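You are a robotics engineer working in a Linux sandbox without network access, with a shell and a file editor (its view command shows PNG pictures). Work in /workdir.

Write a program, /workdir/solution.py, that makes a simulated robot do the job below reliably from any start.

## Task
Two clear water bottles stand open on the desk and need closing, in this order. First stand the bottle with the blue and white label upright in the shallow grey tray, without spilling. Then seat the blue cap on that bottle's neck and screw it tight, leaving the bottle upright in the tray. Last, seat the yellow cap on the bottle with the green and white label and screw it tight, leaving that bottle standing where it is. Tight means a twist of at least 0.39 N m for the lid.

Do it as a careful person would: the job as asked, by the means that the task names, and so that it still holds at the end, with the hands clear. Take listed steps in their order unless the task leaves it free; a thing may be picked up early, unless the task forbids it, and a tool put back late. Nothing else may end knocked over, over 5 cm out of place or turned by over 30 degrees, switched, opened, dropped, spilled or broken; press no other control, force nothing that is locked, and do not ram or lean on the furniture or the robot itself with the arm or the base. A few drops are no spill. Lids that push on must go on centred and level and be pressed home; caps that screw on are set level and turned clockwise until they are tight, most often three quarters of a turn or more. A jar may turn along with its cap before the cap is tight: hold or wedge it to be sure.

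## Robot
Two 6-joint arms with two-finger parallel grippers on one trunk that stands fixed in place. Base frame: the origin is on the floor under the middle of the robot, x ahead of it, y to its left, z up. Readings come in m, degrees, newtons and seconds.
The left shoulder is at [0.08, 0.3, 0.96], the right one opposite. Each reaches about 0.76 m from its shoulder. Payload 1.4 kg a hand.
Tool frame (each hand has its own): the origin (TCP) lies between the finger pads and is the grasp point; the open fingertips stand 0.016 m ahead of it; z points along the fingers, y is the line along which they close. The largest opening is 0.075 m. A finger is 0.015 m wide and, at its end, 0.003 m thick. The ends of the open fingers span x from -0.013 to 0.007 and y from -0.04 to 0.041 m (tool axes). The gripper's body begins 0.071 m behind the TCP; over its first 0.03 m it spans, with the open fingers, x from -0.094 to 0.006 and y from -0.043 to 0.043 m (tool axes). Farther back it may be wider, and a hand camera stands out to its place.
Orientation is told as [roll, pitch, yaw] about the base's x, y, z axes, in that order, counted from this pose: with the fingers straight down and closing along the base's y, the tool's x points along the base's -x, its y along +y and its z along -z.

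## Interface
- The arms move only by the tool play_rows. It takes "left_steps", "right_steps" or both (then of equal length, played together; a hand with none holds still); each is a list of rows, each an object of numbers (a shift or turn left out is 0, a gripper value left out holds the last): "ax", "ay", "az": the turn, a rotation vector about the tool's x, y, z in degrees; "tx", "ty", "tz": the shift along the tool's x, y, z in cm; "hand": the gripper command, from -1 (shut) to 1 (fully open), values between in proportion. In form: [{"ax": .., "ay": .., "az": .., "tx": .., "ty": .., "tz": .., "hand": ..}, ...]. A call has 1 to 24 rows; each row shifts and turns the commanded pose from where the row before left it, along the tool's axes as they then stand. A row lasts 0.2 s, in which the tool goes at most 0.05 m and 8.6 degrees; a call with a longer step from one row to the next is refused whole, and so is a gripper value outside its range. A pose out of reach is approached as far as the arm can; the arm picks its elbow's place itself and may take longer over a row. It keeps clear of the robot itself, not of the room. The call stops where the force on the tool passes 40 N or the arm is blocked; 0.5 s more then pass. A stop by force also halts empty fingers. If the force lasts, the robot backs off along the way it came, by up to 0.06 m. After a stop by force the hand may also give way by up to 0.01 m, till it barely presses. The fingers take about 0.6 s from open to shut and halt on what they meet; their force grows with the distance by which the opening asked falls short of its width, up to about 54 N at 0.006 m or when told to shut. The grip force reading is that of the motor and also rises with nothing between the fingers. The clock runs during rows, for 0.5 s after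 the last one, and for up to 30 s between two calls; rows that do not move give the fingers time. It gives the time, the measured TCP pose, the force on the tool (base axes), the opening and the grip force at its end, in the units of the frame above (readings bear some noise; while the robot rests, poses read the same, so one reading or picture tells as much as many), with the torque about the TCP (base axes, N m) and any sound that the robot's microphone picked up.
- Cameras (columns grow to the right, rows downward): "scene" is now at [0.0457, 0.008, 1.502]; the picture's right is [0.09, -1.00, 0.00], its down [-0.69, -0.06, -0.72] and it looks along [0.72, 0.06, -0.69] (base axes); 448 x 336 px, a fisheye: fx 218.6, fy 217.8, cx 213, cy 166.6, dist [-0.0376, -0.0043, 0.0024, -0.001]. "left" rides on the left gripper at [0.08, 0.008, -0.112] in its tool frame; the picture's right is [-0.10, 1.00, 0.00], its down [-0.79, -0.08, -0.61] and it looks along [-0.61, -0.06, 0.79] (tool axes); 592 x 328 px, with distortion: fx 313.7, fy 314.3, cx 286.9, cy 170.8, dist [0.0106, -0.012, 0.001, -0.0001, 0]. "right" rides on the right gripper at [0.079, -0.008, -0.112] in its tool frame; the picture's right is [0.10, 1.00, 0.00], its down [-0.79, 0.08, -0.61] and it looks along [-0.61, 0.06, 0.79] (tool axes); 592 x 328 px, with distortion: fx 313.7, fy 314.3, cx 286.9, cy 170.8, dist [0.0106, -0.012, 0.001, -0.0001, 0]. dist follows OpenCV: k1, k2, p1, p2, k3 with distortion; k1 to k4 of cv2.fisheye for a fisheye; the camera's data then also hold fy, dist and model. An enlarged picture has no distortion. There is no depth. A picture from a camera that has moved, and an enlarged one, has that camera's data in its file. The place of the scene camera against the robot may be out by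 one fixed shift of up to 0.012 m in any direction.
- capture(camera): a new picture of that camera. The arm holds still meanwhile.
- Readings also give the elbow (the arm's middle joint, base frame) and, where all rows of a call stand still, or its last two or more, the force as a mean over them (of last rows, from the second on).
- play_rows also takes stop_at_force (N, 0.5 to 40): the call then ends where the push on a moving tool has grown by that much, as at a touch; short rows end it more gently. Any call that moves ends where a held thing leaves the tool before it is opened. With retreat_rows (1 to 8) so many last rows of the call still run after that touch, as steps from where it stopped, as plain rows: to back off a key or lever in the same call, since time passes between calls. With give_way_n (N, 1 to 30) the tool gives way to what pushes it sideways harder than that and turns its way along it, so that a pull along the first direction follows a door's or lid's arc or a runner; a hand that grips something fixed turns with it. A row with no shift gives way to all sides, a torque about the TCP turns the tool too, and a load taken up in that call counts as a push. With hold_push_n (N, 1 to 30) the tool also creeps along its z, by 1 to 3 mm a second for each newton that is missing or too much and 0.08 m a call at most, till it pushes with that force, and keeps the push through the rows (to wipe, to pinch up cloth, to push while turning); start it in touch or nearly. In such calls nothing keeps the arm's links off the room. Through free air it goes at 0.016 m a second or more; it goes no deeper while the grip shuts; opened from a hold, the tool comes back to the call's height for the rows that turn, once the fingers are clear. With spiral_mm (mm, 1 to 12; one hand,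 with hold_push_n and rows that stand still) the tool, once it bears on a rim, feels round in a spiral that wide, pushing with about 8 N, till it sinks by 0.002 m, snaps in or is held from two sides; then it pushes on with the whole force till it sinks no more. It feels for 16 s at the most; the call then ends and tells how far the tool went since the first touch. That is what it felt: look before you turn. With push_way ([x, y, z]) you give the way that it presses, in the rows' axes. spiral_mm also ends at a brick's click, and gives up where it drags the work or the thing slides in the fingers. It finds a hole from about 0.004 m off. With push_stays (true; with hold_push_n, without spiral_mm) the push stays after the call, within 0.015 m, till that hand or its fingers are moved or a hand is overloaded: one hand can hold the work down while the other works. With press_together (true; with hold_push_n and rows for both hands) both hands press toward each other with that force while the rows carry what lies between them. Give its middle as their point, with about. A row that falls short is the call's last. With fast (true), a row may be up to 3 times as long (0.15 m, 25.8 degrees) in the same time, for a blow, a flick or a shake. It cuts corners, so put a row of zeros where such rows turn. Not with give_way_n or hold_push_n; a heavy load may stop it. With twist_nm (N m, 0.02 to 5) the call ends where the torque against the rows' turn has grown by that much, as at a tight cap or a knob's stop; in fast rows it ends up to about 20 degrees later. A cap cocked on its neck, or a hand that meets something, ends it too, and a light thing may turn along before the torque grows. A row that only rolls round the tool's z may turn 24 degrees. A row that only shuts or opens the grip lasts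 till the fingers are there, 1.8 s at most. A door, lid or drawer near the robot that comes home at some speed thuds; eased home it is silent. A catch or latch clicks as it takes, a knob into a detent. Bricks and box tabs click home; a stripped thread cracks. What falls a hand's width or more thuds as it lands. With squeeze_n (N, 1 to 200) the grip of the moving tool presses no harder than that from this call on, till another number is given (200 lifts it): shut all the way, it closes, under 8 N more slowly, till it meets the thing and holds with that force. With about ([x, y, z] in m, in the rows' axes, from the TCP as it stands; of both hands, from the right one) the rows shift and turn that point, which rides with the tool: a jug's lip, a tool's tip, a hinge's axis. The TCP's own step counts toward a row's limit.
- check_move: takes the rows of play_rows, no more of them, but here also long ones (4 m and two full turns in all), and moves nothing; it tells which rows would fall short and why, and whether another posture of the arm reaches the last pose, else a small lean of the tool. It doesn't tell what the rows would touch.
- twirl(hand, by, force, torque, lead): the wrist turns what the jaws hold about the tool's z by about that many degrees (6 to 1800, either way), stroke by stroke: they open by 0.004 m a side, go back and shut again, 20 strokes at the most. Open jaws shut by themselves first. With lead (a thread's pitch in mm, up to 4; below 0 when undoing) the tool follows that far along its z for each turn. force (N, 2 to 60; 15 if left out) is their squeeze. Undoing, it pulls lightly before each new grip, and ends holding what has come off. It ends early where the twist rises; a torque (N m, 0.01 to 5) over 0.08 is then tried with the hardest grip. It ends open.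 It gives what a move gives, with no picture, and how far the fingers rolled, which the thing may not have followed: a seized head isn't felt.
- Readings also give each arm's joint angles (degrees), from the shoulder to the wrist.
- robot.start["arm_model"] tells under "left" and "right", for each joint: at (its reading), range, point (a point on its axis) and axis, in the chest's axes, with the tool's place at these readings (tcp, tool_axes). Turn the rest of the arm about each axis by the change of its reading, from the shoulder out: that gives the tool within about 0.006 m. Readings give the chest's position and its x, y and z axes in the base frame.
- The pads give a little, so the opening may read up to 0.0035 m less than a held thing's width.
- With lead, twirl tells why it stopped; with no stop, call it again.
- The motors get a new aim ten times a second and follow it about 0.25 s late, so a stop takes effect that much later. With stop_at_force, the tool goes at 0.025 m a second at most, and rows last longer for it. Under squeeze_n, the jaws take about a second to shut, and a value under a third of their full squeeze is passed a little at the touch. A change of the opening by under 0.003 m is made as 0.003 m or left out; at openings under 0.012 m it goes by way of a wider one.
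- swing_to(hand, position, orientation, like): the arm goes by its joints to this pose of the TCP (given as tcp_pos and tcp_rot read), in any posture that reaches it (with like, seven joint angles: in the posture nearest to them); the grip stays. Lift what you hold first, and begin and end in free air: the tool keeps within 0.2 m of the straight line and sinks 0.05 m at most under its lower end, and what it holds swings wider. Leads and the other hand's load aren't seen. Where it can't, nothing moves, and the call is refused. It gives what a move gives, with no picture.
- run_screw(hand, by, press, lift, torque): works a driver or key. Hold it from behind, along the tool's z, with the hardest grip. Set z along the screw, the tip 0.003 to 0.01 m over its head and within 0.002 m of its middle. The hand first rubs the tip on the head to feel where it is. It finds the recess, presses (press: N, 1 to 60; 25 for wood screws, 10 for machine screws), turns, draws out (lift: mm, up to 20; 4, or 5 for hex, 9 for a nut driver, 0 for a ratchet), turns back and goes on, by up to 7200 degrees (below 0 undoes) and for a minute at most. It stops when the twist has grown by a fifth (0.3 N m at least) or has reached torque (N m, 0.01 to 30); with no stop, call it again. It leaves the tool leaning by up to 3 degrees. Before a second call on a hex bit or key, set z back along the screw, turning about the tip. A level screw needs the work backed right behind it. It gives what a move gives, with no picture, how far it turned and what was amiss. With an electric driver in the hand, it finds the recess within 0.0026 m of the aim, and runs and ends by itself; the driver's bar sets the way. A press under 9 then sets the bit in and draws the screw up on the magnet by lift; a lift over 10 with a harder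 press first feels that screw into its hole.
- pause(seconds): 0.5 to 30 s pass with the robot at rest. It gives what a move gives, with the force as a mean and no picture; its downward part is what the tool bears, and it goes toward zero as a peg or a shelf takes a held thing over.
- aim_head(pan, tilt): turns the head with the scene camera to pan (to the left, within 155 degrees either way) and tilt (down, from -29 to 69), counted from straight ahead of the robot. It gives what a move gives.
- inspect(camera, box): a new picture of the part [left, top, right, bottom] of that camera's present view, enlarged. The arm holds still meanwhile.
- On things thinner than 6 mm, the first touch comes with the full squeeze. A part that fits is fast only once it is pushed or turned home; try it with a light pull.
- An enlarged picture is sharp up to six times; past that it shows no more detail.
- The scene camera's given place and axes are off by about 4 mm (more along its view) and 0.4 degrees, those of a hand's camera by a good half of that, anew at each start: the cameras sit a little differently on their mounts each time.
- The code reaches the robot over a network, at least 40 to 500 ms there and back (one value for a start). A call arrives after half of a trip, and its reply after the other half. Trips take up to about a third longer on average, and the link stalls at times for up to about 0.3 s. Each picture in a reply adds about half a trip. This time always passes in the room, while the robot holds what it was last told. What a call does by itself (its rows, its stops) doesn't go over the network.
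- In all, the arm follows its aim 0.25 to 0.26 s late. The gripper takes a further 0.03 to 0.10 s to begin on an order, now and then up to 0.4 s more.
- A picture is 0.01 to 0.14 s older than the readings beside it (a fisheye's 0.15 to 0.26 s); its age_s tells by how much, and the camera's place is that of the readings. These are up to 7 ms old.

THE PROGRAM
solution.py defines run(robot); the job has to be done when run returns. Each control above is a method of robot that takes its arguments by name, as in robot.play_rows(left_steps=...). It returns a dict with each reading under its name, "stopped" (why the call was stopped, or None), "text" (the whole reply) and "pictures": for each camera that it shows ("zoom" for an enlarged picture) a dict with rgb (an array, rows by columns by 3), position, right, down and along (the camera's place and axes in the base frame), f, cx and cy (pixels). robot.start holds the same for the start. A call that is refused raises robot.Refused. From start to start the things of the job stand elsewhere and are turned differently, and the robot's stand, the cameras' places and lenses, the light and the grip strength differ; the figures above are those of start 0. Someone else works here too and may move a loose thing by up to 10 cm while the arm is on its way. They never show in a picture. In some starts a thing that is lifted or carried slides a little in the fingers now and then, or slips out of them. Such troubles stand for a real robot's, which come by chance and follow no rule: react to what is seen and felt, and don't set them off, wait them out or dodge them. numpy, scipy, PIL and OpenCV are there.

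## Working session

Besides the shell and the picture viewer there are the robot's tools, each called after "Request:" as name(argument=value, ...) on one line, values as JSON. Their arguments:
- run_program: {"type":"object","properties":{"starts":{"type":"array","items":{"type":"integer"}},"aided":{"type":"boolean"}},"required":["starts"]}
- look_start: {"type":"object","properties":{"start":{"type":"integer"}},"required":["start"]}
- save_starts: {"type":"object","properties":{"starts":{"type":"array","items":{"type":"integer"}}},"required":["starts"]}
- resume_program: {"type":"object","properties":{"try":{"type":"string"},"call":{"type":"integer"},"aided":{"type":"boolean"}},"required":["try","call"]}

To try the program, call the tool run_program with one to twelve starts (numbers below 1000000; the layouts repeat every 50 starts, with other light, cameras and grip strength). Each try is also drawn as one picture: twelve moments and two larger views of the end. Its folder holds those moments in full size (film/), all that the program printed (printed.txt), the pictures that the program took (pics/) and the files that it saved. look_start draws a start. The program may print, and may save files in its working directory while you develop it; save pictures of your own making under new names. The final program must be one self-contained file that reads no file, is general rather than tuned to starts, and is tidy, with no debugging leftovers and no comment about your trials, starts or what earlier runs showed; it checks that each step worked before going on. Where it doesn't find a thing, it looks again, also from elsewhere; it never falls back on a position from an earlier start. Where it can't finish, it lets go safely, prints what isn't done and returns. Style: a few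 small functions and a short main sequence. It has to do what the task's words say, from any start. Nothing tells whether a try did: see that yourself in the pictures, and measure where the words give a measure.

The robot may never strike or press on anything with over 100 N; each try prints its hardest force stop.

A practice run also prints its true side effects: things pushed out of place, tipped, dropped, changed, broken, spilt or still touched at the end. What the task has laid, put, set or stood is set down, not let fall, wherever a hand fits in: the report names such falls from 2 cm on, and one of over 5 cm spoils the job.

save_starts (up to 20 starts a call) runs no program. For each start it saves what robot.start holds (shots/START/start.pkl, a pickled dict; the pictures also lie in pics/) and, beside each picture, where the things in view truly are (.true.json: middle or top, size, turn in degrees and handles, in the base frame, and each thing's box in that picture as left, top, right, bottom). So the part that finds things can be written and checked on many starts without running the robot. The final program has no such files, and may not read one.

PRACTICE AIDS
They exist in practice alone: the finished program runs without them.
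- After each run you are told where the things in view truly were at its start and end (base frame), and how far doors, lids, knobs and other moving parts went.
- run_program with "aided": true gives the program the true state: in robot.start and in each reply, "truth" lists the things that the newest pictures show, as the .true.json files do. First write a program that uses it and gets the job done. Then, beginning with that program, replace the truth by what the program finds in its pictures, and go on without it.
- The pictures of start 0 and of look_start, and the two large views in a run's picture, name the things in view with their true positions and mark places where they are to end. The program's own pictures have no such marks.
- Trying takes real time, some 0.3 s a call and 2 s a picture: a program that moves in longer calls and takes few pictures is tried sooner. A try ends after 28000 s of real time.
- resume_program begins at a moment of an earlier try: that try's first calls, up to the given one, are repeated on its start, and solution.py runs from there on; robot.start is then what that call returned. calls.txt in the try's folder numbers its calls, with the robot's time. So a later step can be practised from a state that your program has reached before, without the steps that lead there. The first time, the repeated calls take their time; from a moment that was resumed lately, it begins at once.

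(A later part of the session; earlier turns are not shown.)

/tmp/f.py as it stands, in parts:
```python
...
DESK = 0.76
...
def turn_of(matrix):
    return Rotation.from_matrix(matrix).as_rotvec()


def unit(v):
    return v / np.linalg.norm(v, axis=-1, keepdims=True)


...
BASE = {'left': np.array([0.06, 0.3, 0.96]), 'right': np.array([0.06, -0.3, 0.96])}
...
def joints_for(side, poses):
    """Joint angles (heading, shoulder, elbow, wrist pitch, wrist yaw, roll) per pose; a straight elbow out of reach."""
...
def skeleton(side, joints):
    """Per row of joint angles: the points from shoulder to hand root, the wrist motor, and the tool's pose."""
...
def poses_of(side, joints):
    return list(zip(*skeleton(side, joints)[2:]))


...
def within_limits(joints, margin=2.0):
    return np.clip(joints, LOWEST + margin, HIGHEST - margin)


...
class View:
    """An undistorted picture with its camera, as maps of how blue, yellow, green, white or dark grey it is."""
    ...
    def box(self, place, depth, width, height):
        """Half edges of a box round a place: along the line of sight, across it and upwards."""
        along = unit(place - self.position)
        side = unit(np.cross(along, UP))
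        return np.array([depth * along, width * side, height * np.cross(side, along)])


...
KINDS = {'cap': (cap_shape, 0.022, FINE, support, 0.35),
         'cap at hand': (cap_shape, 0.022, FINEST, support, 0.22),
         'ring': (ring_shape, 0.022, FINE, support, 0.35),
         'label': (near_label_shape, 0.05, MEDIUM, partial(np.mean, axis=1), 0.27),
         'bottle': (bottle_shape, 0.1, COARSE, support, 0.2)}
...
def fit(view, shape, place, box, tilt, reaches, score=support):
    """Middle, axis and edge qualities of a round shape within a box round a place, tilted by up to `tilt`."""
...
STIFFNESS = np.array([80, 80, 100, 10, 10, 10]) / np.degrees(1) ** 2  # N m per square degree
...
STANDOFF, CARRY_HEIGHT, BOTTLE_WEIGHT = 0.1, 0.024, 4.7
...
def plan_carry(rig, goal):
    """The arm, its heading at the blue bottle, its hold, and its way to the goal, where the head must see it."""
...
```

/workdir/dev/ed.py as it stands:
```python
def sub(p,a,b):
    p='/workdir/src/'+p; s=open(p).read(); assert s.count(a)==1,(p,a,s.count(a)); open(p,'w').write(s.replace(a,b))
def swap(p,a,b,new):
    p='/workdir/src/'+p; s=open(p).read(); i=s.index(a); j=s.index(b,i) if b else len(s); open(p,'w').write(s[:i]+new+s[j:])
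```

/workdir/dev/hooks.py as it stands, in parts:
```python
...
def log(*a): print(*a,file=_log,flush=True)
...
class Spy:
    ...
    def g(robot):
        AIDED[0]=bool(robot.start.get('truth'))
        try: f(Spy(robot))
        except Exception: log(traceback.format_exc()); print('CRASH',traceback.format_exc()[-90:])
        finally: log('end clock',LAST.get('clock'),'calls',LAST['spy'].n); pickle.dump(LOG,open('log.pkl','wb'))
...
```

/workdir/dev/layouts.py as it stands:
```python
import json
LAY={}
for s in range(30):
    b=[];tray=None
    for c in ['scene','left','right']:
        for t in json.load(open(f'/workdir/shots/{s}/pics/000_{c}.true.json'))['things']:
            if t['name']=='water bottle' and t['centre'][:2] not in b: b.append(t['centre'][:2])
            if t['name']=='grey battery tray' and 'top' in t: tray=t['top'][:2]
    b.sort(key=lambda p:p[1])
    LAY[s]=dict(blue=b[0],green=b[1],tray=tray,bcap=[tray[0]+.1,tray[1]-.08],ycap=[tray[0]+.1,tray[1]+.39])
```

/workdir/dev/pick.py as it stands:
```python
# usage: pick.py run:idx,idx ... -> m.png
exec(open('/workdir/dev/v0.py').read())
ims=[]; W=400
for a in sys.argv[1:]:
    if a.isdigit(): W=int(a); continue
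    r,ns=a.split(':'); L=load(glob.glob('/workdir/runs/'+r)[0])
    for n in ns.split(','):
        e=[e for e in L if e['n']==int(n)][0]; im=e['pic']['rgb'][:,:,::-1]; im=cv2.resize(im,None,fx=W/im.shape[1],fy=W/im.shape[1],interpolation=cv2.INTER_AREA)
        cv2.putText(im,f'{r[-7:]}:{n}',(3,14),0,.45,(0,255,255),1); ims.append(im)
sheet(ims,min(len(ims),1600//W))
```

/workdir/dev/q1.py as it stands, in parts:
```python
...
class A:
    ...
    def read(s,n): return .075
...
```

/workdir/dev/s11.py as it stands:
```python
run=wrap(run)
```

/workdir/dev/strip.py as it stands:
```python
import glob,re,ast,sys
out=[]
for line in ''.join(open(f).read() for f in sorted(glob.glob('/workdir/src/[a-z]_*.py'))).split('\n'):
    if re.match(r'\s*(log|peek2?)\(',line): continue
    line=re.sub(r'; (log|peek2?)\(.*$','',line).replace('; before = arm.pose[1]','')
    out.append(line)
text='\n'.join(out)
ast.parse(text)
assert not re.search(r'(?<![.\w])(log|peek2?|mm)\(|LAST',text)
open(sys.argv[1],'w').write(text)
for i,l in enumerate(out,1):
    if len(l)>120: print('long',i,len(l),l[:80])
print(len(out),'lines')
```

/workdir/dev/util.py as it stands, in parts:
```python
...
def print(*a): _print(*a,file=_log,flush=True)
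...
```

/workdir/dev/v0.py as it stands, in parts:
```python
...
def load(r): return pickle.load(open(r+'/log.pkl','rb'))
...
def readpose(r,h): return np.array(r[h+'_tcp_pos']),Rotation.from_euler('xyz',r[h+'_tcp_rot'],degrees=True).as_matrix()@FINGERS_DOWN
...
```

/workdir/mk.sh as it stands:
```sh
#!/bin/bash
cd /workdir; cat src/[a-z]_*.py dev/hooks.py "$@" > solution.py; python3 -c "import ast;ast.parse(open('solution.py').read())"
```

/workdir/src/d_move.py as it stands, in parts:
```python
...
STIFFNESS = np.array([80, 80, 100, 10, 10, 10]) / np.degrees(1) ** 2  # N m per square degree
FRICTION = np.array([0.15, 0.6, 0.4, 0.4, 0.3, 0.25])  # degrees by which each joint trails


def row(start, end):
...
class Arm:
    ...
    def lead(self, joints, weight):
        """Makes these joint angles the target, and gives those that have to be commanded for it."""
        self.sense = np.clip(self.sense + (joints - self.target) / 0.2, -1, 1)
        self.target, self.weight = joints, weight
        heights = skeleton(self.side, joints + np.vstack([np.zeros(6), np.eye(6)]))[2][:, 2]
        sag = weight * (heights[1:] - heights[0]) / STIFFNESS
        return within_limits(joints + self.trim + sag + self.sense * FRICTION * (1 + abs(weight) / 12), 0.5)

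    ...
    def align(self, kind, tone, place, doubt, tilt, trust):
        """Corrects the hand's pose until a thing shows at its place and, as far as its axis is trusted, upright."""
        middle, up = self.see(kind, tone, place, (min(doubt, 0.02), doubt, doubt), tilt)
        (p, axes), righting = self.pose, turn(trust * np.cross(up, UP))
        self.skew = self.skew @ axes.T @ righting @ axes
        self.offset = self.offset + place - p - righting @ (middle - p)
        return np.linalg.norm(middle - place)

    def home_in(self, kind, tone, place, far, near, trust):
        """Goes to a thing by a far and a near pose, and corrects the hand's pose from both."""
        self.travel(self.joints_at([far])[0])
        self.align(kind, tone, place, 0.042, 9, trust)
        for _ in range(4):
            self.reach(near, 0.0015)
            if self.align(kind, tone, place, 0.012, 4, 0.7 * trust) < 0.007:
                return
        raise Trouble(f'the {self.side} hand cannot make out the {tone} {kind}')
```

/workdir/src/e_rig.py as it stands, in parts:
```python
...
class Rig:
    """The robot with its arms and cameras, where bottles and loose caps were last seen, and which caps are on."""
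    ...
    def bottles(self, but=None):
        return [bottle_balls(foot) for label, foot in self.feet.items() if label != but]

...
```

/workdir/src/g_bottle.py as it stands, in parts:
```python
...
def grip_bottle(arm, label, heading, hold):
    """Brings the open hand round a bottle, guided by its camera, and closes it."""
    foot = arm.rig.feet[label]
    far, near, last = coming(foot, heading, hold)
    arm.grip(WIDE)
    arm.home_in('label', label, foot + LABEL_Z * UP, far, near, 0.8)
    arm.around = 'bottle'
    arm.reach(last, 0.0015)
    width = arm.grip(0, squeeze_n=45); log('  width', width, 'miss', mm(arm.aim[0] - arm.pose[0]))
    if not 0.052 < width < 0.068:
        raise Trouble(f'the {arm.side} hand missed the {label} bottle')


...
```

```bash
cd /workdir && grep -n "blocked" -B22 -A14 runs/042_start150/log.txt | cut -c1-260 | head -70; grep -h "see label" runs/042_*/log.txt | cut -c1-150 | awk '{print}' | head -70
```

```text
2-mount [ 1.5 -0.6  1.2] [0.45]
3-  route left 8 [475.2 475.2 510.5]
4-  park miss [ 0.   0.3 -0.1  0.   0.2  0.2]
5-  route right 8 [491.5 471.6 471.6]
6-  park miss [ 0.   0.2  0.1 -0.2 -0.  -0.1]
7-  find blue [613.   90.7 849.5] [0.2 0. ] [0.42 0.51 0.29 0.73 0.57]
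8-  find cap blue [ 641.6 -239.5  766.2] [0.76 0.89 0.66]
9-  find green [534.2 278.7 849.5] [ 0.1 -0.1] [0.31 0.47 0.31 0.59 0.34]
10-  find cap yellow [637.9 233.9 766.2] [0.6  0.69 0.56]
11-  find tray 0 [ 540.7 -159.8  760. ] [1.    0.005 0.   ] [0.92 0.89 0.85 0.94]
12-  placed [ 72.2 250.5   0. ]
13-carry plan 0.0453 left 45.0 (75, 0.1) [0. 0. 0.]
14-  route left 27 [199.2  46.2  59.8]
15-  see label [21] [-15.7 -11.5  13.8] [-4.7  3.3] [0.7  0.77 0.7  0.77 0.21 0.29] tool [-24.4  -1.4  78.3] off [0. 0. 0.] [0. 0. 0.]
16-    reach [-0.1  0.4 -1. ] [ 0.   0.1  0.3 -0.6 -0.1 -0. ] trim [0. 0. 0. 0. 0. 0.]
17-  see label [23] [-0.5  2.3  2.3] [-0.8  0.5] [0.71 0.8  0.71 0.8  0.41 0.33] tool [-5.5  2.6 56.1] off [ 15.6  11.6 -10.3] [-1.   2.4  3.8]
18-    reach [ 0.4 -0.1 -1.7] [ 0.   0.3 -0.4  0.6  0.   0. ] trim [0. 0. 0. 0. 0. 0.]
19-    reach [-0.4  0.3  0.3] [-0.  -0.1 -0.   0.4  0.1 -0.2] trim [ 0.   0.2 -0.3  0.4  0.   0. ]
20-  width 0.0636 miss [-0.4 -0.1 -0. ]
21-  slide -2.5 0.74 miss [-0.8 -0.9  1.6] 0.0636
22-  slide -2.5 0.75 miss [-0.6  0.6  0.8] 0.0636
23-  slide -2.5 0.8 miss [-0.4  0.9  0.9] 0.0636
24:  [34] play_rows stops so far: 1 | stopped in row 5 (left hand): the arm was blocked; the commanded pose is now the measured one
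25-  route right 3 [301.4 300.7 300.7]
26-  [35] play_rows stops so far: 1
27-  [36] swing_to stops so far: 1
28-  park miss [ 0.4 -0.1 -0.3  0.1 -0.2 -0. ]
29-  [37] play_rows stops so far: 1
30-  [38] play_rows stops so far: 1
31-  [39] play_rows stops so far: 1
32-  route left 40 [ 68.3  58.7 181.5]
33-  [40] play_rows stops so far: 1
34-  [41] play_rows stops so far: 1
35-  [42] swing_to stops so far: 1
36-  park miss [-0.6 -0.5 -0.9  0.   0.9 -0.5]
37:TROUBLE the left arm was stopped in row 5 (left hand): the arm was blocked
38-  find blue [552.2 -16.5 849.5] [ 0. -0.] [0.28 0.53 0.28 0.75 0.53]
39-  find cap blue [ 641.6 -239.5  766.2] [0.76 0.89 0.67]
40-  find green [534.3 278.7 849.5] [ 0.  -0.1] [0.31 0.47 0.31 0.59 0.36]
41-  find cap yellow [637.9 233.9 766.2] [0.61 0.68 0.55]
42-  find tray 0 [ 540.7 -159.8  760. ] [1.    0.006 0.   ] [0.92 0.89 0.85 0.94]
43-  placed [ 11.5 143.3   0. ]
44-carry plan 0.0466 right 45.0 (75, 0.1) [0. 0. 0.]
45-  [51] play_rows stops so far: 1
46-  route right 24 [357.6  59.8  59.8]
47-  [52] play_rows stops so far: 1
48-  see label [53] [-17.3  -4.3   7.6] [-2.7  1. ] [0.44 0.52 0.44 0.52 0.44 0.32] tool [-20.3  17.   88.9] off [0. 0. 0.] [0. 0. 0.]
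49-  [54] play_rows stops so far: 1
50-    reach [ 0.1 -0.5  2.6] [-0.  -0.4  0.3 -0.2 -0.1 -0. ] trim [0. 0. 0. 0. 0. 0.]
51-  [55] play_rows stops so far: 1
  see label [21] [-9.3 11.2 12. ] [-1.8 -3.2] [0.49 0.79 0.49 0.79 0.44 0.74] tool [-29.5  11.7 105. ] off [0. 0. 0.] [0. 0. 0.]
  see label [24] [0.2 1.  2.2] [-0.4 -0.4] [0.59 0.77 0.59 0.77 0.51 0.72] tool [-5.5  1.3 56.4] off [  9.3 -11.1  -6.9] [-0.3  2.8  0.9]
  see label [94] [-15.7   2.7  33.9] [-4.7  4.1] [ 0.74  0.84  0.74  0.84 -0.01  0.63] tool [-40.8  -7.1  78.6] off [0. 0. 0.] [0. 0. 0.]
  see label [97] [-1.4  2.9  2.5] [-1.1  0.8] [0.76 0.86 0.76 0.86 0.03 0.65] tool [ 8.5  1.4 53.9] off [ 14.6  -1.7 -26.3] [ 0.1  5.  -0.4]
  see label [231] [-12.5  15.7  20.4] [-1.7 -4.8] [0.5  0.75 0.5  0.75 0.62 0.46] tool [-36.3  15.9 105.1] off [0. 0. 0.] [0. 0. 0.]
  see label [234] [-0.2 -1.8  2. ] [0.2 0.1] [0.71 0.78 0.71 0.78 0.6  0.39] tool [ 9.9  0.2 56.2] off [ 12.4 -16.  -12.6] [ 0.   4.1 -0. ]
  see label [20] [-6.2 -3.7 -5. ] [ 0.1 -0.3] [0.55 0.74 0.55 0.74 0.55 0.41] tool [-7.6  6.4 96.9] off [0. 0. 0.] [0. 0. 0.]
  see label [22] [0.3 1.6 0.4] [-0.4  0.5] [0.62 0.73 0.62 0.73 0.49 0.19] tool [-5.2 -0.3 57.7] off [6.2 3.8 5.4] [ 0.   0.2 -0.1]
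  see label [87] [-10.6  -4.    3.6] [-2.2 -0.3] [ 0.55  0.74  0.55  0.74 -0.08  0.54] tool [-16.8  -7.5  89.5] off [0. 0. 0.] [0. 0. 0.]
  see label [89] [2.1 0.9 1.7] [-1.4  0.6] [ 0.7   0.78  0.7   0.78 -0.23  0.69] tool [ 7.8  2.2 59.9] off [10.8  4.  -1.2] [ 0.2  1.6 -0.8]
  see label [208] [-5.7 -1.8 -3.1] [-0.  -0.9] [0.79 0.75 0.79 0.75 0.6  0.15] tool [-10.1   0.8  95.3] off [0. 0. 0.] [0. 0. 0.]
  see label [211] [-0.6 -1.7 -0.7] [1.8 0.8] [0.76 0.76 0.76 0.76 0.54 0.2 ] tool [10.7 -1.9 55.9] off [5.8 2.  4. ] [ 0.1  0.5 -0.5]
  see label [21] [-15.7 -11.5  13.8] [-4.7  3.3] [0.7  0.77 0.7  0.77 0.21 0.29] tool [-24.4  -1.4  78.3] off [0. 0. 0.] [0. 0. 0.]
  see label [23] [-0.5  2.3  2.3] [-0.8  0.5] [0.71 0.8  0.71 0.8  0.41 0.33] tool [-5.5  2.6 56.1] off [ 15.6  11.6 -10.3] [-1.   2.4  3.8]
  see label [53] [-17.3  -4.3   7.6] [-2.7  1. ] [0.44 0.52 0.44 0.52 0.44 0.32] tool [-20.3  17.   88.9] off [0. 0. 0.] [0. 0. 0.]
  see label [56] [0.4 2.  1.6] [-0.9 -1.9] [0.53 0.66 0.53 0.66 0.5  0.29] tool [-6.9 -0.1 57.2] off [17.4  4.3 -8.6] [-0.6 -0.2  2.2]
  see label [129] [-26.   -9.4  33.5] [-4.7  2.6] [0.57 0.74 0.57 0.74 0.14 0.3 ] tool [-40.5 -22.8  79.9] off [0. 0. 0.] [0. 0. 0.]
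  see label [131] [-0.7  0.8  1.7] [-1.5  1.9] [0.68 0.85 0.68 0.85 0.09 0.37] tool [ 8.4 -0.4 57.1] off [ 24.9  10.  -27.5] [ 0.3  4.2 -1.1]
  see label [287] [-19.6  -1.   18.3] [ 0.1 -3.2] [0.33 0.61 0.33 0.61 0.73 0.38] tool [-27.9  13.9  84.3] off [0. 0. 0.] [0. 0. 0.]
  see label [290] [0.8 1.9 2.4] [-0.9 -0.9] [0.53 0.69 0.53 0.69 0.77 0.41] tool [ 8.   0.7 59.3] off [ 19.6   0.8 -14.8] [ 0.4  2.1 -1.4]
  see label [21] [ 1.5 -9.7  2.5] [-0.1 -2.2] [0.46 0.59 0.46 0.59 0.44 0.36] tool [-17.9  -3.7  88.9] off [0. 0. 0.] [0. 0. 0.]
  see label [27] [-1.  -1.2 -2.3] [-0.1  1.3] [0.61 0.6  0.61 0.6  0.38 0.33] tool [-2.5  0.5 54.3] off [-1.5  9.9  0.2] [ 0.   1.7 -0. ]
  see label [96] [  2.   -1.6 -12.4] [0.6 0.1] [0.56 0.72 0.56 0.72 0.1  0.64] tool [ -3.3   1.  106.3] off [0. 0. 0.] [0. 0. 0.]
  see label [100] [2.8 1.1 1.6] [ 1.4 -0.8] [0.65 0.74 0.65 0.74 0.2  0.47] tool [ 9.9  2.1 58. ] off [-2.2  1.5 12. ] [-0.1 -0.2  0.4]
  see label [221] [  0.1  -6.3 -16. ] [1.1 1.9] [0.75 0.66 0.75 0.66 0.82 0.11] tool [ -1.4  -7.4 100.8] off [0. 0. 0.] [0. 0. 0.]
  see label [224] [ 1.6 -1.4 -0.2] [0.7 1.5] [0.75 0.69 0.75 0.69 0.79 0.15] tool [10.7 -1.3 57.9] off [-0.5  5.6 13.1] [-0.1 -1.8  0.4]
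  see label [20] [-2.2 -7.5 -5.2] [ 0.2 -0.3] [0.51 0.64 0.51 0.64 0.48 0.35] tool [-8.3  1.4 93.6] off [0. 0. 0.] [0. 0. 0.]
  see label [22] [0.5 1.4 1.1] [-0.6  0. ] [0.59 0.65 0.59 0.65 0.4  0.22] tool [-5.4 -0.6 57. ] off [2.2 7.6 5.6] [ 0.   0.2 -0.2]
  see label [87] [-6.9 -9.   3.7] [-2.5 -0.3] [ 0.51  0.73  0.51  0.73 -0.03  0.72] tool [-18.7 -11.3  97. ] off [0. 0. 0.] [0. 0. 0.]
  see label [89] [1.4 1.1 1.2] [-0.2  0.1] [ 0.7   0.8   0.7   0.8  -0.09  0.64] tool [ 8.   0.6 58.3] off [ 7.2  9.  -1. ] [ 0.3  1.7 -1.1]
  see label [199] [-1.9 -5.9 -3. ] [-0.  -0.8] [0.76 0.67 0.76 0.67 0.55 0.18] tool [-11.1  -4.6  96.8] off [0. 0. 0.] [0. 0. 0.]
  see label [201] [-1.5 -0.7 -0.6] [1.1 0.4] [0.75 0.73 0.75 0.73 0.62 0.16] tool [11.   0.6 56.5] off [1.9 6.1 3.4] [ 0.1  0.3 -0.5]
  see label [20] [-6.3 -8.5  3.5] [ 1.2 -2. ] [0.45 0.7  0.45 0.7  0.55 0.66] tool [-18.4   6.4  89. ] off [0. 0. 0.] [0. 0. 0.]
  see label [22] [-1.1  0.9  0.2] [ 0.1 -0.1] [0.49 0.72 0.49 0.72 0.54 0.64] tool [-4.4  0.6 56. ] off [ 6.2  8.7 -1. ] [ 0.3  1.5 -1.1]
  see label [48] [-6.1 -8.5  3.6] [ 1.1 -2.4] [0.45 0.71 0.45 0.71 0.55 0.67] tool [-17.4   5.1  89.8] off [0. 0. 0.] [0. 0. 0.]
  see label [51] [-1.3  0.9 -0. ] [-0.1  0.1] [0.5  0.71 0.5  0.71 0.49 0.61] tool [-5.   0.3 56.6] off [ 6.   8.7 -0.7] [ 0.3  1.8 -1.1]
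  see label [112] [-11.5  -6.9  21.3] [-4.9  0.8] [0.68 0.68 0.68 0.68 0.   0.38] tool [-33.7 -12.5  87.6] off [0. 0. 0.] [0. 0. 0.]
  see label [115] [-3.8  1.   0.4] [-0.5  0.7] [ 0.77  0.78  0.77  0.78 -0.    0.38] tool [11.3 -2.2 53.4] off [ 11.    7.  -15.6] [ 0.3  3.7 -1.5]
  see label [223] [-9.  -0.1  1. ] [ 2.  -2.5] [0.52 0.73 0.52 0.73 0.58 0.32] tool [-16.3   4.3  92.6] off [0. 0. 0.] [0. 0. 0.]
  see label [225] [ 2.5 -0.8  0.7] [-1.  -0.6] [0.64 0.79 0.64 0.79 0.54 0.33] tool [ 8.2 -1.7 59.2] off [ 8.8  0.4 -0.8] [ 0.7  0.  -2.5]
  see label [21] [ -8.7 -11.2  13.1] [-3.7  3.5] [0.65 0.69 0.65 0.69 0.08 0.26] tool [-26.   -5.8  85.5] off [0. 0. 0.] [0. 0. 0.]
  see label [23] [-1.7  1.3  2. ] [0.5 0.3] [0.68 0.76 0.68 0.76 0.5  0.2 ] tool [-5.5  1.5 54.5] off [  8.6  11.3 -10.2] [-1.   1.6  3.7]
  see label [96] [-20.9 -11.1  33.9] [-5.1  3.2] [0.5  0.68 0.5  0.68 0.14 0.3 ] tool [-41.4 -24.2  82.7] off [0. 0. 0.] [0. 0. 0.]
  see label [98] [-1.   1.2  2.1] [-1.3  1.4] [0.66 0.78 0.66 0.78 0.08 0.37] tool [ 7.6  0.2 55.9] off [ 19.7  11.9 -26.8] [ 0.2  4.7 -0.9]
  see label [221] [-12.5   2.5  18.9] [ 0.6 -3. ] [0.38 0.69 0.38 0.69 0.8  0.41] tool [-30.2   9.7  89.2] off [0. 0. 0.] [0. 0. 0.]
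  see label [223] [0.3 2.3 1.3] [-0.8 -1.1] [0.66 0.79 0.66 0.79 0.86 0.45] tool [ 9.9  1.6 60.5] off [ 12.5  -2.7 -15.8] [ 0.4  1.7 -1.7]
  see label [21] [-0.4  1.4  6.2] [-2.1 -0.6] [0.6  0.64 0.6  0.64 0.71 0.16] tool [-21.8  -0.1  98.2] off [0. 0. 0.] [0. 0. 0.]
  see label [23] [1.  0.9 0.5] [-0.3 -0.4] [0.64 0.72 0.64 0.72 0.77 0.16] tool [-5.1 -1.2 56.9] off [ 0.5 -1.4 -4.7] [-0.4  0.8  1.5]
  see label [97] [-4.8  1.3 21.1] [0.4 5.6] [0.46 0.73 0.46 0.73 0.25 0.34] tool [-30.7  -0.6  89.8] off [0. 0. 0.] [0. 0. 0.]
  see label [99] [-2.9 -1.3  2.3] [-0.2  2. ] [0.64 0.79 0.64 0.79 0.27 0.35] tool [ 8.1 -3.  58. ] off [  4.8  -1.  -15.4] [-0.7  3.4  2.8]
  see label [211] [-2.7  5.4  7.9] [-0.2 -0.3] [0.69 0.64 0.69 0.64 0.71 0.46] tool [-22.1   3.3  97.8] off [0. 0. 0.] [0. 0. 0.]
  see label [213] [1.3 1.8 0.2] [-0.8 -0.9] [0.8  0.77 0.8  0.77 0.63 0.48] tool [11.3 -0.3 59.8] off [ 2.7 -5.4 -7.4] [ 0.   0.3 -0. ]
```

```bash
cd /workdir && sed -n 28,42p runs/042_start150/calls.txt | cut -c1-420; ls runs/042_start150 runs/042_start150/film; grep -l "was blocked" runs/*/log.txt
```

```text
28 50.3 s play_rows
29 50.6 s inspect
30 52.6 s play_rows
31 52.9 s inspect
32 54.9 s play_rows
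33 55.1 s inspect
34 57.6 s play_rows
35 59.2 s play_rows
36 60.2 s swing_to
37 62.2 s play_rows
38 63.4 s play_rows
39 65.6 s play_rows
40 71.5 s play_rows
41 77.1 s play_rows
42 78.2 s swing_to
runs/042_start150:
calls.txt
film
film.png
log.pkl
log.txt
pics
printed.txt
solution.py

runs/042_start150/film:
00_0s.png
01_25s.png
02_60s.png
03_84s.png
04_106s.png
05_155s.png
06_195s.png
07_271s.png
08_339s.png
09_421s.png
10_580s.png
11_640s.png
runs/013_start12/log.txt
runs/021_start0/log.txt
runs/027_start0/log.txt
runs/027_start12/log.txt
runs/030_start0/log.txt
runs/031_start0/log.txt
runs/042_start150/log.txt
```

```bash
cd /workdir && for r in 013_start12 021_start0 027_start0 027_start12 030_start0 031_start0; do echo == $r; grep -n "was blocked" -B3 runs/$r/log.txt | cut -c1-200 | head -5; done; cat > dev/w10.py <<'EOF'
exec(open('/workdir/dev/v0.py').read())
for r in('042_start150','042_start200','042_start100'):
  L=load('/workdir/runs/'+r)
  for e in L:
    if 'slide' in e['tag'] and e['n']<50:
        R=e['read']; print(r,e['n'],R['left_tcp_pos'],R['left_wrist_force'],R['left_joint angles'],joints_for('left',[readpose(R,'left')]).round(1))
EOF
python3 dev/w10.py
```

```text
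== 013_start12
20-    correct [ 1.7  2.7 21.9] [ 1.3 -1.4  0.2] lag [ 4.   8.2 32.2]
21-    correct [ 2.3  2.3 21.5] [ 1.1 -1.7  0.2] lag [ 6.3 10.5 41.8]
22-    correct [ 2.7  1.7 20.9] [ 1.  -1.6  0.1] lag [ 9.  12.2 51.2]
23:  [37] play_rows stops so far: 1 | stopped in row 2 (right hand): the arm was blocked; the commanded pose is now the measured one
== 021_start0
11-    reach [ 0.2 -0.6 -1.1] [ 0.   0.  -0.1  0.3 -0.2 -0. ] trim [-0.   0.1 -0.3  0.4 -0.  -0. ]
12-  see label [22] [ 0.4 -0.3  1.4] [0.2 0.1] [0.7  0.83 0.51] tool [-1.6 -1.2 46.1] off [15.1  2.5 -8.8] [ 0.5  3.3 -1.7]
13-    reach [ 0.7 -0.3 -1.2] [-0.   0.1 -0.4  0.6 -0.1 -0. ] trim [-0.   0.1 -0.3  0.4 -0.  -0. ]
14:  [26] play_rows stops so far: 1 | stopped in row 2 (right hand): the arm was blocked; the commanded pose is now the measured one
--
== 027_start0
17-  see bottle [24] [1.2 0.4 1. ] [-0.4 -1. ] [0.61 0.78 0.48 0.23 0.35] tool [-5.1  0.6 56.4] off [15.7  2.5 -9.7] [ 0.4  2.7 -1.5]
18-    reach [-0.6  0.1 -1.1] [-0.   0.  -0.   0.3  0.2 -0. ] trim [ 0.1  0.2 -0.2 -0.1 -0.2  0.1]
19-  width 0.0623 miss [-1.4  1.1 -1.9]
20:  [28] play_rows stops so far: 1 | stopped in row 8 (right hand): the arm was blocked; the commanded pose is now the measured one
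--
== 027_start12
19-  see bottle [26] [0.4 0.4 1.6] [-1.1 -0.7] [0.55 0.74 0.61 0.19 0.32] tool [-6.1  1.  55.5] off [ 19.9   3.5 -14.5] [-0.8  3.6  3.1]
20-    reach [0.2 1.2 0.8] [ 0.2 -0.  -0.3  0.3 -0.3 -0.1] trim [ 0.1  0.  -0.1  0.2 -0.   0. ]
21-  width 0.0634 miss [ 0.7 -0.2 -0.3]
22:  [30] play_rows stops so far: 1 | stopped in row 8 (right hand): the arm was blocked; the commanded pose is now the measured one
--
== 030_start0
1:  [3] play_rows stops so far: 1 | stopped in row 2 (right hand): the arm was blocked; the commanded pose is now the measured one
--
14-    ~~~~~~~~~^^^^^^^^^^^^^^^^^^^^^^^^^^^^^^^^^^^^^^^^^^^^^^^
15-  File "solution.py", line 458, in play
16-    raise Trouble(f'the {self.side} arm was {stopped.split(";")[0]}')
== 031_start0
20-grip 0.0 [-0.6  0.5  0.6] dist 6.0 ang 0.7 [ 0.2  0.7 -0.5  0.6 -0.2  0.1] [ 0.5312  1.     -1.      1.      0.394   0.9733]
21-bear 3.2 [-1.3 -0.1 -2.6] dist 49.3 ang 8.1 [ 0.3 -1.1 -1.7 -5.4 -0.3  0.3] [ 0.5312  1.     -1.      1.      0.394   0.9733]
22-up 4.3 [-1.3 -0.1 -1.7] dist 62.9 ang 9.3 [ 0.3 -2.3 -1.7 -5.2 -0.2  0.2] [ 0.5312 -0.3533 -1.      1.      0.394   0.9733]
23:  [29] play_rows stops so far: 1 | stopped in row 1 (right hand): the arm was blocked; the commanded pose is now the measured one
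24:the right arm was stopped in row 1 (right hand): the arm was blocked
042_start150 29 [0.5976, 0.0824, 0.8947] [-0.2, 0.2, -7.0] [34.8, 45.1, 0.0, 93.8, -26.6, 146.1, 23.1] [[-34.9  45.3  93.8 -26.7  56.2 -23.1]]
042_start150 31 [0.5871, 0.0451, 0.893] [5.1, -3.0, -6.0] [35.8, 42.5, 0.0, 101.7, -38.1, 131.6, 15.5] [[-35.9  42.6 101.9 -38.3  41.7 -15.5]]
042_start150 33 [0.5765, 0.0091, 0.8929] [4.2, -4.4, -4.4] [35.7, 41.0, 0.0, 105.4, -42.8, 116.0, 10.5] [[-35.8  41.  105.6 -42.9  26.1 -10.5]]
042_start200 29 [0.5971, 0.0803, 0.8944] [-0.4, 0.2, -7.1] [34.8, 44.8, 0.0, 92.8, -23.2, 145.1, 24.1] [[-34.9  44.8  92.9 -23.2  55.1 -24.2]]
042_start200 31 [0.5859, 0.0419, 0.8946] [7.1, -4.0, -8.5] [35.9, 41.8, 0.0, 100.7, -34.5, 130.9, 16.3] [[-36.   41.8 100.9 -34.7  40.8 -16.3]]
042_start200 33 [0.5745, 0.0075, 0.8925] [5.6, -3.4, -6.5] [35.8, 40.4, 0.0, 104.8, -40.0, 115.4, 10.6] [[-35.9  40.4 105.  -40.2  25.5 -10.7]]
042_start200 35 [0.5641, -0.0272, 0.8942] [-7.5, 5.0, -2.6] [35.0, 40.3, 0.0, 105.3, -41.9, 99.2, 6.4] [[-35.1  40.3 105.5 -42.2   9.1  -6.4]]
042_start200 37 [0.5541, -0.062, 0.8936] [-3.4, 1.8, -1.8] [34.0, 42.3, 0.0, 101.6, -40.2, 82.3, 2.2] [[-34.   42.3 101.8 -40.5  -7.7  -2.2]]
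042_start200 39 [0.544, -0.0984, 0.8966] [-9.3, 5.8, -1.7] [33.5, 46.1, 0.0, 93.4, -35.1, 66.2, -2.2] [[-33.4  46.1  93.7 -35.3 -23.8   2.2]]
042_start200 41 [0.5339, -0.1327, 0.8957] [-9.6, 5.1, -2.7] [33.4, 52.3, 0.0, 80.6, -25.6, 51.0, -7.6] [[-33.4  52.3  80.8 -25.8 -39.    7.6]]
042_start200 43 [0.5224, -0.168, 0.898] [-13.3, 8.1, -2.8] [34.2, 62.0, 0.0, 59.3, -8.5, 36.6, -15.2] [[-34.2  62.   59.4  -8.6 -53.4  15.3]]
042_start100 31 [0.3217, 0.3555, 1.0686] [1.1, 0.3, 0.9] [-12.2, -25.2, 0.0, 110.0, 55.0, 89.6, -0.1] [[ 12.2 -25.4 110.2  55.1  -0.4   0.2]]
042_start100 33 [0.3217, 0.3555, 1.0686] [0.9, -0.2, 1.2] [-12.2, -25.2, 0.0, 110.0, 55.0, 89.6, -0.1] [[ 12.2 -25.4 110.2  55.1  -0.4   0.2]]
042_start100 35 [0.3217, 0.3555, 1.0686] [1.1, -0.4, 1.0] [-12.2, -25.2, 0.0, 110.0, 55.0, 89.6, -0.1] [[ 12.2 -25.4 110.2  55.1  -0.4   0.2]]
042_start100 37 [0.3217, 0.3555, 1.0686] [-0.1, 0.9, 1.0] [-12.2, -25.2, 0.0, 110.0, 55.0, 89.6, -0.1] [[ 12.2 -25.4 110.2  55.1  -0.4   0.2]]
042_start100 39 [0.3217, 0.3555, 1.0686] [0.4, 0.5, 0.9] [-12.2, -25.2, 0.0, 110.0, 55.0, 89.6, -0.1] [[ 12.2 -25.4 110.2  55.1  -0.4   0.2]]
042_start100 41 [0.3217, 0.3556, 1.0685] [0.7, -0.5, 1.4] [-12.2, -25.2, 0.0, 110.0, 55.0, 89.6, -0.1] [[ 12.3 -25.4 110.2  55.1  -0.5   0.2]]
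042_start100 43 [0.3217, 0.3556, 1.0685] [-0.2, 0.4, 0.5] [-12.2, -25.2, 0.0, 110.1, 55.0, 89.6, -0.1] [[ 12.3 -25.4 110.2  55.1  -0.5   0.2]]
042_start100 45 [0.3217, 0.3556, 1.0685] [0.0, -0.1, 0.1] [-12.2, -25.2, 0.0, 110.1, 55.0, 89.6, -0.1] [[ 12.3 -25.4 110.2  55.1  -0.5   0.2]]
```

View /workdir/runs/042_start150/film/02_60s.png

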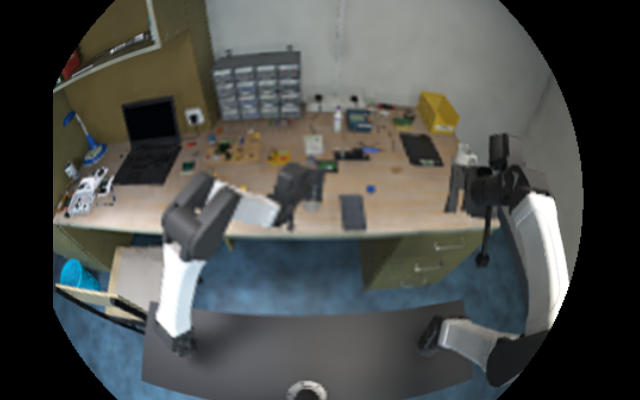

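```bash
cd /workdir && grep -n "dist" runs/031_start0/log.txt runs/032_start0/log.txt | cut -c1-150 | head -50; cat > dev/q6.py <<'EOF'
exec(open('/workdir/dev/q1.py').read().split('for s,l in LAY')[0])
def leads(side,way):
    out=[]
    for j in joints_for(side,way):
        h=skeleton(side,j+np.vstack([np.zeros(6),np.eye(6)]))[2][:,2]; sag=BOTTLE_WEIGHT*(h[1:]-h[0])/STIFFNESS
        a,b=poses_of(side,[j,j+sag]); out.append((1000*np.linalg.norm(a[0]-b[0]),np.degrees(np.linalg.norm(turn_of(a[1].T@b[1]))),j[4]))
    return np.array(out)
for s,l in LAY.items():
    OUT=[]; g=Rig.__new__(Rig); g.setbacks=0; g.arms={k:A(g,k) for k in BASE}; P=lambda k,z=0:np.r_[l[k],DESK+z]
    g.feet={'blue':P('blue'),'green':P('green')}
    arm,h,hold,way=plan_carry(g,P('tray')); L=leads(arm.side,way)
    print(s,arm.side,hold,'max',L[:,:2].max(0).round(1),'ends',L[0].round(),L[-1].round())
EOF
python3 dev/q6.py
```

```text
runs/031_start0/log.txt:20:grip 0.0 [-0.6  0.5  0.6] dist 6.0 ang 0.7 [ 0.2  0.7 -0.5  0.6 -0.2  0.1] [ 0.5312  1.     -1.      1.      0.394   0.9733
runs/031_start0/log.txt:21:bear 3.2 [-1.3 -0.1 -2.6] dist 49.3 ang 8.1 [ 0.3 -1.1 -1.7 -5.4 -0.3  0.3] [ 0.5312  1.     -1.      1.      0.394   0.973
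runs/031_start0/log.txt:22:up 4.3 [-1.3 -0.1 -1.7] dist 62.9 ang 9.3 [ 0.3 -2.3 -1.7 -5.2 -0.2  0.2] [ 0.5312 -0.3533 -1.      1.      0.394   0.9733]
runs/032_start0/log.txt:3:press [ 553.3 -359.2  771.8] dist 61.8 ang 3.8 [ 0.1  5.4  3.4 -5.  -0.6  0.5] [-7.1, 0.9, 16.5]
runs/032_start0/log.txt:4:press [ 553.4 -359.3  771.7] dist 63.4 ang 3.9 [ 0.1  5.4  3.6 -5.2 -0.6  0.5] [-3.6, 0.9, 17.8]
runs/032_start0/log.txt:5:press [ 553.5 -359.6  771.9] dist 65.4 ang 4.2 [ 0.1  5.8  3.3 -5.  -0.6  0.5] [4.0, -0.9, 18.6]
runs/032_start0/log.txt:6:press [ 554.4 -359.5  772.3] dist 67.7 ang 4.3 [ 0.1  5.4  4.6 -5.7 -0.6  0.5] [-8.4, 0.4, 17.6]
runs/032_start0/log.txt:7:press [ 553.7 -359.2  771.6] dist 68.5 ang 4.4 [ 0.   5.7  4.2 -5.5 -0.6  0.6] [3.2, -0.8, 19.6]
runs/032_start0/log.txt:8:press [ 553.3 -358.7  771.5] dist 70.0 ang 4.6 [-0.   6.2  3.6 -5.3 -0.6  0.6] [3.7, -0.9, 19.6]
runs/032_start0/log.txt:9:press [ 553.4 -358.2  771.5] dist 71.7 ang 4.7 [-0.1  6.3  3.7 -5.4 -0.6  0.6] [1.1, -0.8, 18.6]
runs/032_start0/log.txt:10:press [ 553.5 -358.6  771.3] dist 73.2 ang 4.9 [-0.   6.4  4.  -5.5 -0.6  0.6] [1.4, -0.1, 20.7]
runs/032_start0/log.txt:11:press [ 553.2 -358.6  771.2] dist 74.7 ang 5.0 [-0.   6.7  3.6 -5.4 -0.6  0.6] [3.0, -0.7, 20.8]
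runs/032_start0/log.txt:12:press [ 552.7 -358.8  770.8] dist 75.9 ang 5.3 [-0.   7.4  2.5 -4.7 -0.4  0.6] [2.8, -0.3, 22.0]
runs/032_start0/log.txt:13:press [ 553.5 -358.6  770.7] dist 77.7 ang 5.2 [-0.1  6.5  4.6 -6.  -0.4  0.6] [2.9, -1.4, 21.0]
runs/032_start0/log.txt:14:press [ 553.2 -358.7  770.6] dist 79.3 ang 5.5 [-0.1  7.1  3.7 -5.5 -0.4  0.6] [2.2, -1.0, 22.2]
runs/032_start0/log.txt:15:press [ 553.2 -358.2  770.5] dist 80.9 ang 5.7 [-0.1  7.6  3.2 -5.1 -0.4  0.5] [3.4, -0.3, 21.9]
runs/032_start0/log.txt:16:press [ 555.3 -359.5  772. ] dist 84.7 ang 6.1 [ 0.   6.9  5.3 -6.2 -0.5  0.7] [-5.7, 0.0, 23.1]
runs/032_start0/log.txt:17:press [ 553.8 -359.   770.5] dist 84.5 ang 5.9 [-0.   6.9  5.3 -6.5 -0.5  0.7] [2.8, -0.7, 22.8]
runs/032_start0/log.txt:18:press [ 553.3 -359.5  770.3] dist 85.8 ang 6.0 [ 0.   7.4  4.8 -6.2 -0.5  0.6] [2.8, 0.0, 22.9]
runs/032_start0/log.txt:19:press [ 552.9 -358.9  770. ] dist 87.1 ang 6.2 [-0.   7.8  4.2 -5.9 -0.5  0.7] [2.1, -0.5, 25.0]
runs/032_start0/log.txt:20:press [ 553.4 -358.8  769.9] dist 88.9 ang 6.2 [-0.1  7.4  5.4 -6.6 -0.5  0.7] [-4.5, 1.0, 24.4]
runs/032_start0/log.txt:21:press [ 553.2 -358.8  769.6] dist 90.2 ang 6.4 [-0.1  7.6  5.2 -6.5 -0.5  0.7] [0.7, 0.4, 24.8]
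runs/032_start0/log.txt:22:press [ 552.6 -358.9  769.2] dist 91.3 ang 6.4 [-0.1  7.9  5.  -6.5 -0.5  0.7] [2.1, -1.2, 25.0]
runs/032_start0/log.txt:23:press [ 553.  -358.5  769.6] dist 93.5 ang 6.8 [-0.1  8.4  4.5 -6.1 -0.5  0.7] [-4.3, -0.6, 25.2]
runs/032_start0/log.txt:24:press [ 553.  -358.8  769.5] dist 95.1 ang 6.9 [-0.1  8.5  4.6 -6.2 -0.4  0.7] [-3.8, -0.6, 25.1]
runs/032_start0/log.txt:25:press [ 553.1 -358.5  769.4] dist 96.8 ang 7.1 [-0.1  8.6  4.7 -6.3 -0.5  0.7] [-3.4, 0.4, 26.7]
runs/032_start0/log.txt:26:press [ 553.1 -359.2  769.2] dist 98.3 ang 7.1 [-0.1  8.5  5.4 -6.7 -0.4  0.6] [-6.2, 1.0, 27.7]
runs/032_start0/log.txt:27:press [ 551.9 -359.2  768. ] dist 98.5 ang 7.1 [-0.1  8.8  4.8 -6.6 -0.3  0.7] [2.6, -0.7, 26.4]
0 left (75, 0.1) max [54.8  9. ] ends [37.  7. 55.] [ 44.   7. -53.]
1 right (75, 0.1) max [29.8  6.3] ends [30.  6. 57.] [25.  6. 56.]
2 right (75, 0.1) max [31.4  6.2] ends [31.  6. 69.] [27.  6. 54.]
3 right (75, 0.1) max [39.3  7. ] ends [39.  7. 54.] [28.  6. 54.]
4 left (75, 0.1) max [51.6  8.8] ends [38.  7. 54.] [ 38.   7. -55.]
5 right (75, 0.1) max [31.1  6. ] ends [31.  6. 69.] [25.  6. 56.]
6 right (75, 0.1) max [29.2  6.3] ends [29.  6. 57.] [18.  5. 65.]
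7 right (75, 0.1) max [36.7  6.8] ends [37.  7. 55.] [26.  6. 55.]
8 right (75, 0.1) max [35.3  6.8] ends [35.  7. 55.] [26.  6. 55.]
9 right (75, 0.1) max [37.4  6.9] ends [37.  7. 55.] [19.  5. 64.]
10 right (75, 0.1) max [35.7  6.8] ends [36.  7. 55.] [26.  6. 55.]
11 right (75, 0.1) max [28.7  6.1] ends [29.  6. 62.] [26.  6. 55.]
12 right (75, 0.1) max [40.4  7.1] ends [40.  7. 54.] [25.  6. 56.]
13 left (75, 0.1) max [52.1  8.9] ends [36.  7. 55.] [ 39.   7. -54.]
14 right (75, 0.1) max [30.4  6.4] ends [30.  6. 57.] [26.  6. 55.]
15 right (75, 0.1) max [38.2  7. ] ends [38.  7. 54.] [30.  6. 53.]
16 right (75, 0.1) max [37.9  6.9] ends [38.  7. 54.] [19.  5. 64.]
17 right (75, 0.1) max [36.2  6.8] ends [36.  7. 55.] [25.  6. 56.]
18 right (75, 0.1) max [43.   7.3] ends [43.  7. 53.] [25.  6. 56.]
19 right (75, 0.1) max [34.7  6.7] ends [35.  7. 55.] [25.  6. 56.]
20 right (75, 0.1) max [35.4  6.4] ends [35.  6. 64.] [27.  6. 54.]
21 right (75, 0.1) max [43.9  7.3] ends [44.  7. 53.] [28.  6. 54.]
22 right (75, 0.1) max [41.4  7.2] ends [41.  7. 54.] [28.  6. 54.]
23 right (75, 0.1) max [32.1  6.5] ends [32.  7. 56.] [21.  5. 63.]
24 right (75, 0.1) max [38.4  7. ] ends [38.  7. 54.] [25.  6. 56.]
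25 right (75, 0.1) max [32.7  6.6] ends [33.  7. 56.] [25.  6. 56.]
26 right (75, 0.1) max [41.5  7.2] ends [42.  7. 54.] [26.  6. 55.]
27 right (75, 0.1) max [31.7  6.5] ends [32.  6. 56.] [25.  6. 56.]
28 right (80, 0.11) max [35.6  6.5] ends [36.  6. 67.] [29.  7. 55.]
29 right (75, 0.1) max [37.6  6.9] ends [38.  7. 55.] [19.  5. 64.]
```

```bash
cd /workdir && python3 - <<'EOF'
exec(open('/workdir/dev/ed.py').read())
sub('d_move.py','''        return within_limits(joints + self.trim + sag''','''        sag *= MOST_LEAD / max(MOST_LEAD, abs(sag[1:4].sum()))
        return within_limits(joints + self.trim + sag''')
sub('d_move.py','''by which each joint trails
''','''by which each joint trails
MOST_LEAD = 7.5  # degrees; a hand that hangs much further under its command is taken to be blocked
''')
EOF
cat > dev/w11.py <<'EOF'
exec(open('/workdir/dev/v0.py').read())
D=pickle.load(open('/workdir/dev/bottles.pkl','rb')); sh,_,re,sc,_=KINDS['label']; X=[]
for d in [d for d in D if d['far'] and not d['run'].startswith('040') and np.linalg.norm(d['middle']-d['place'])>.02 and 'look_from' not in d['tag']]:
    v=View(d['pic']); box=v.box(d['place'],.04,.06,.06)
    m,u,q=fit(v,partial(sh,d['label']),d['place'],box,11,re,sc); x=1000*unit(box)@(m-d['place'])
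    X.append(np.r_[x,np.degrees(u[:2]),q.mean()])
    if abs(x[0])>17 or abs(x[1:]).max()>32 or q.mean()<.33: print(d['run'],d['n'],d['side'],X[-1].round(1),q.mean().round(2))
X=np.array(X); print(len(X),X.min(0).round(2),X.max(0).round(2))
EOF
python3 dev/w11.py
python3 - <<'EOF'
import re,glob,numpy as np
for kind in('cap','ring'):
    X=[]
    for f in glob.glob('/workdir/runs/0[34][0-9]_*/log.txt'):
        if int(f.split('/')[-2][:3])<35 or '/040' in f: continue
        for m in re.finditer(r'see '+kind+r' \[\d+\] \[([^\]]*)\] \[([^\]]*)\] \[([^\]]*)\] tool \[[^\]]*\] off \[0\. 0\. 0\.\]',open(f).read()):
            X.append(np.r_[np.array(m[1].split(),float),np.array(m[2].split(),float),np.array(m[3].split(),float).mean()])
    X=np.array(X); print(kind,len(X),np.percentile(X,[0,2,50,98,100],axis=0).round(2))
EOF
```

```text
035_start50 101 left [14.1 12.5 35.5 -6.3  4.6  0.4] 0.44
035_start50 233 right [27.6 -8.4 25.6 -3.2 -2.4  0.5] 0.5
036_start19 97 left [-7.3 18.4 35.2 -0.6  6.5  0.5] 0.49
036_start24 281 left [ -0.9  14.  -15.5   4.4   1.1   0.2] 0.21
037_start125 65 left [-18.   -3.4 -15.5  -3.1  -1.1   0.3] 0.33
037_start125 78 left [-21.3  -8.6 -13.9  -3.1  -1.6   0.3] 0.3
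037_start125 130 left [-11.5  -4.1 -16.1  -2.3  -1.9   0.3] 0.33
037_start125 143 left [-23.  -10.1 -14.5  -3.2  -1.4   0.3] 0.3
037_start125 195 left [  5.3  -2.3 -18.   -0.1  -3.2   0.3] 0.32
037_start125 208 left [-23.9  -9.9 -14.8  -3.3  -1.5   0.3] 0.31
037_start125 230 left [-40.  -29.7 -17.    4.5  -8.6   0.1] 0.15
037_start125 260 left [-19.3  -3.6 -15.4  -3.2  -1.7   0.3] 0.33
037_start125 273 left [-20.   -9.  -15.   -2.9  -1.7   0.3] 0.3
037_start125 306 right [ -6.9  16.4 -24.5   4.7   9.5   0.2] 0.16
037_start125 325 left [ -6.1  -3.8 -16.6  -2.1  -2.4   0.3] 0.32
037_start125 338 left [-25.5  -8.8 -13.6  -3.9  -1.5   0.3] 0.3
037_start125 371 right [-11.2  16.6 -24.4   5.9   9.6   0.2] 0.15
037_start125 390 left [ 10.9  -2.9 -18.6   0.8  -3.7   0.3] 0.33
037_start125 403 left [-23.2  -8.9 -13.9  -3.4  -1.4   0.3] 0.31
037_start125 425 left [-37.6 -30.7 -16.8   3.8  -7.9   0.2] 0.15
037_start125 436 right [ -3.7 -13.2 -14.6   1.9   1.7   0.2] 0.16
037_start50 108 left [11.9 12.4 34.9 -5.7  3.5  0.4] 0.45
039_start69 94 left [ 2.9 20.6 35.1 -1.5  6.6  0.5] 0.46
041_start100 104 left [-5.6  9.6 36.  -5.8  4.4  0.6] 0.58
98 [-40.   -30.75 -25.1   -6.44  -8.64   0.15] [27.59 21.42 35.99  6.55  9.58  0.72]
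cap 166 [[-16.8  -14.6   -8.2   -8.9   -5.7    0.5 ]
 [-15.48 -12.11  -7.25  -7.7   -4.55   0.51]
 [ -4.9    0.4    2.3   -0.35  -0.     0.59]
 [ 13.76  14.05  12.04   8.56   7.6    0.7 ]
 [ 15.    18.9   17.8    8.9    8.9    0.71]]Traceback (most recent call last):
  File "<stdin>", line 8, in <module>
    return _quantile_unchecked(
        a, q, axis, out, overwrite_input, method, keepdims, weights)
    return _ureduce(a,
                    func=_quantile_ureduce_func,
    ...<5 lines>...
                    overwrite_input=overwrite_input,
                    method=method)
    r = func(a, **kwargs)
    result = _quantile(arr,
                       quantiles=q,
    ...<2 lines>...
                       out=out,
                       weights=wgt)
    slices_having_nans = np.isnan(arr[-1, ...])
                                  ~~~^^^^^^^^^
IndexError: index -1 is out of bounds for axis 0 with size 0
```

```bash
cd /workdir && python3 - <<'EOF'
exec(open('/workdir/dev/ed.py').read())
sub('d_move.py',"(min(doubt, 0.02), doubt, doubt)","(max(doubt / 2, 0.012), doubt, doubt)")
sub('d_move.py',"def home_in(self, kind, tone, place, far, near, trust):","def home_in(self, kind, tone, place, far, near, trust, doubt=0.042):")
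sub('d_move.py',"self.align(kind, tone, place, 0.042, 9, trust)","self.align(kind, tone, place, doubt, 9, trust)")
sub('g_bottle.py',"far, near, 0.8)","far, near, 0.8, 0.052)")
EOF
grep -n "\[281\]" -B5 -A3 runs/036_start24/log.txt | cut -c1-200; python3 dev/pick.py 036_start24:281 035_start50:233 600
```

```text
188-  find cap yellow [534.3 236.4 766.2] [0.18 0.52 0.19]
189-  find cap yellow [672.9  86.4 766.2] [0.19 0.1  0.23]
190-  find cap yellow [724.3 292.8 766.2] [0.32 0.01 0.28]
191-  route left 9 [145.9 109.  114.5]
192-  park miss [ 0.1 -0.3 -0.  -0.  -0.4 -0.2]
193:  see bottle [281] [-17.1  -6.6 -10.2] [4.6 0.8] [0.25 0.35 0.27 0.58 0.31] tool [-38.6  30.9 230.4] off [0. 0. 0.] [0. 0. 0.]
194-  find cap yellow [531.1 241.3 766.2] [0.71 0.81 0.63]
195-  route left 9 [117.5 112.8 150.8]
196-  park miss [-0.   0.1  0.1 -0.1 -0.3 -0.1]
```

```bash
cd /workdir && ./mk.sh dev/s11.py; python3 dev/strip.py /tmp/f.py
```

```text
1185 lines
```

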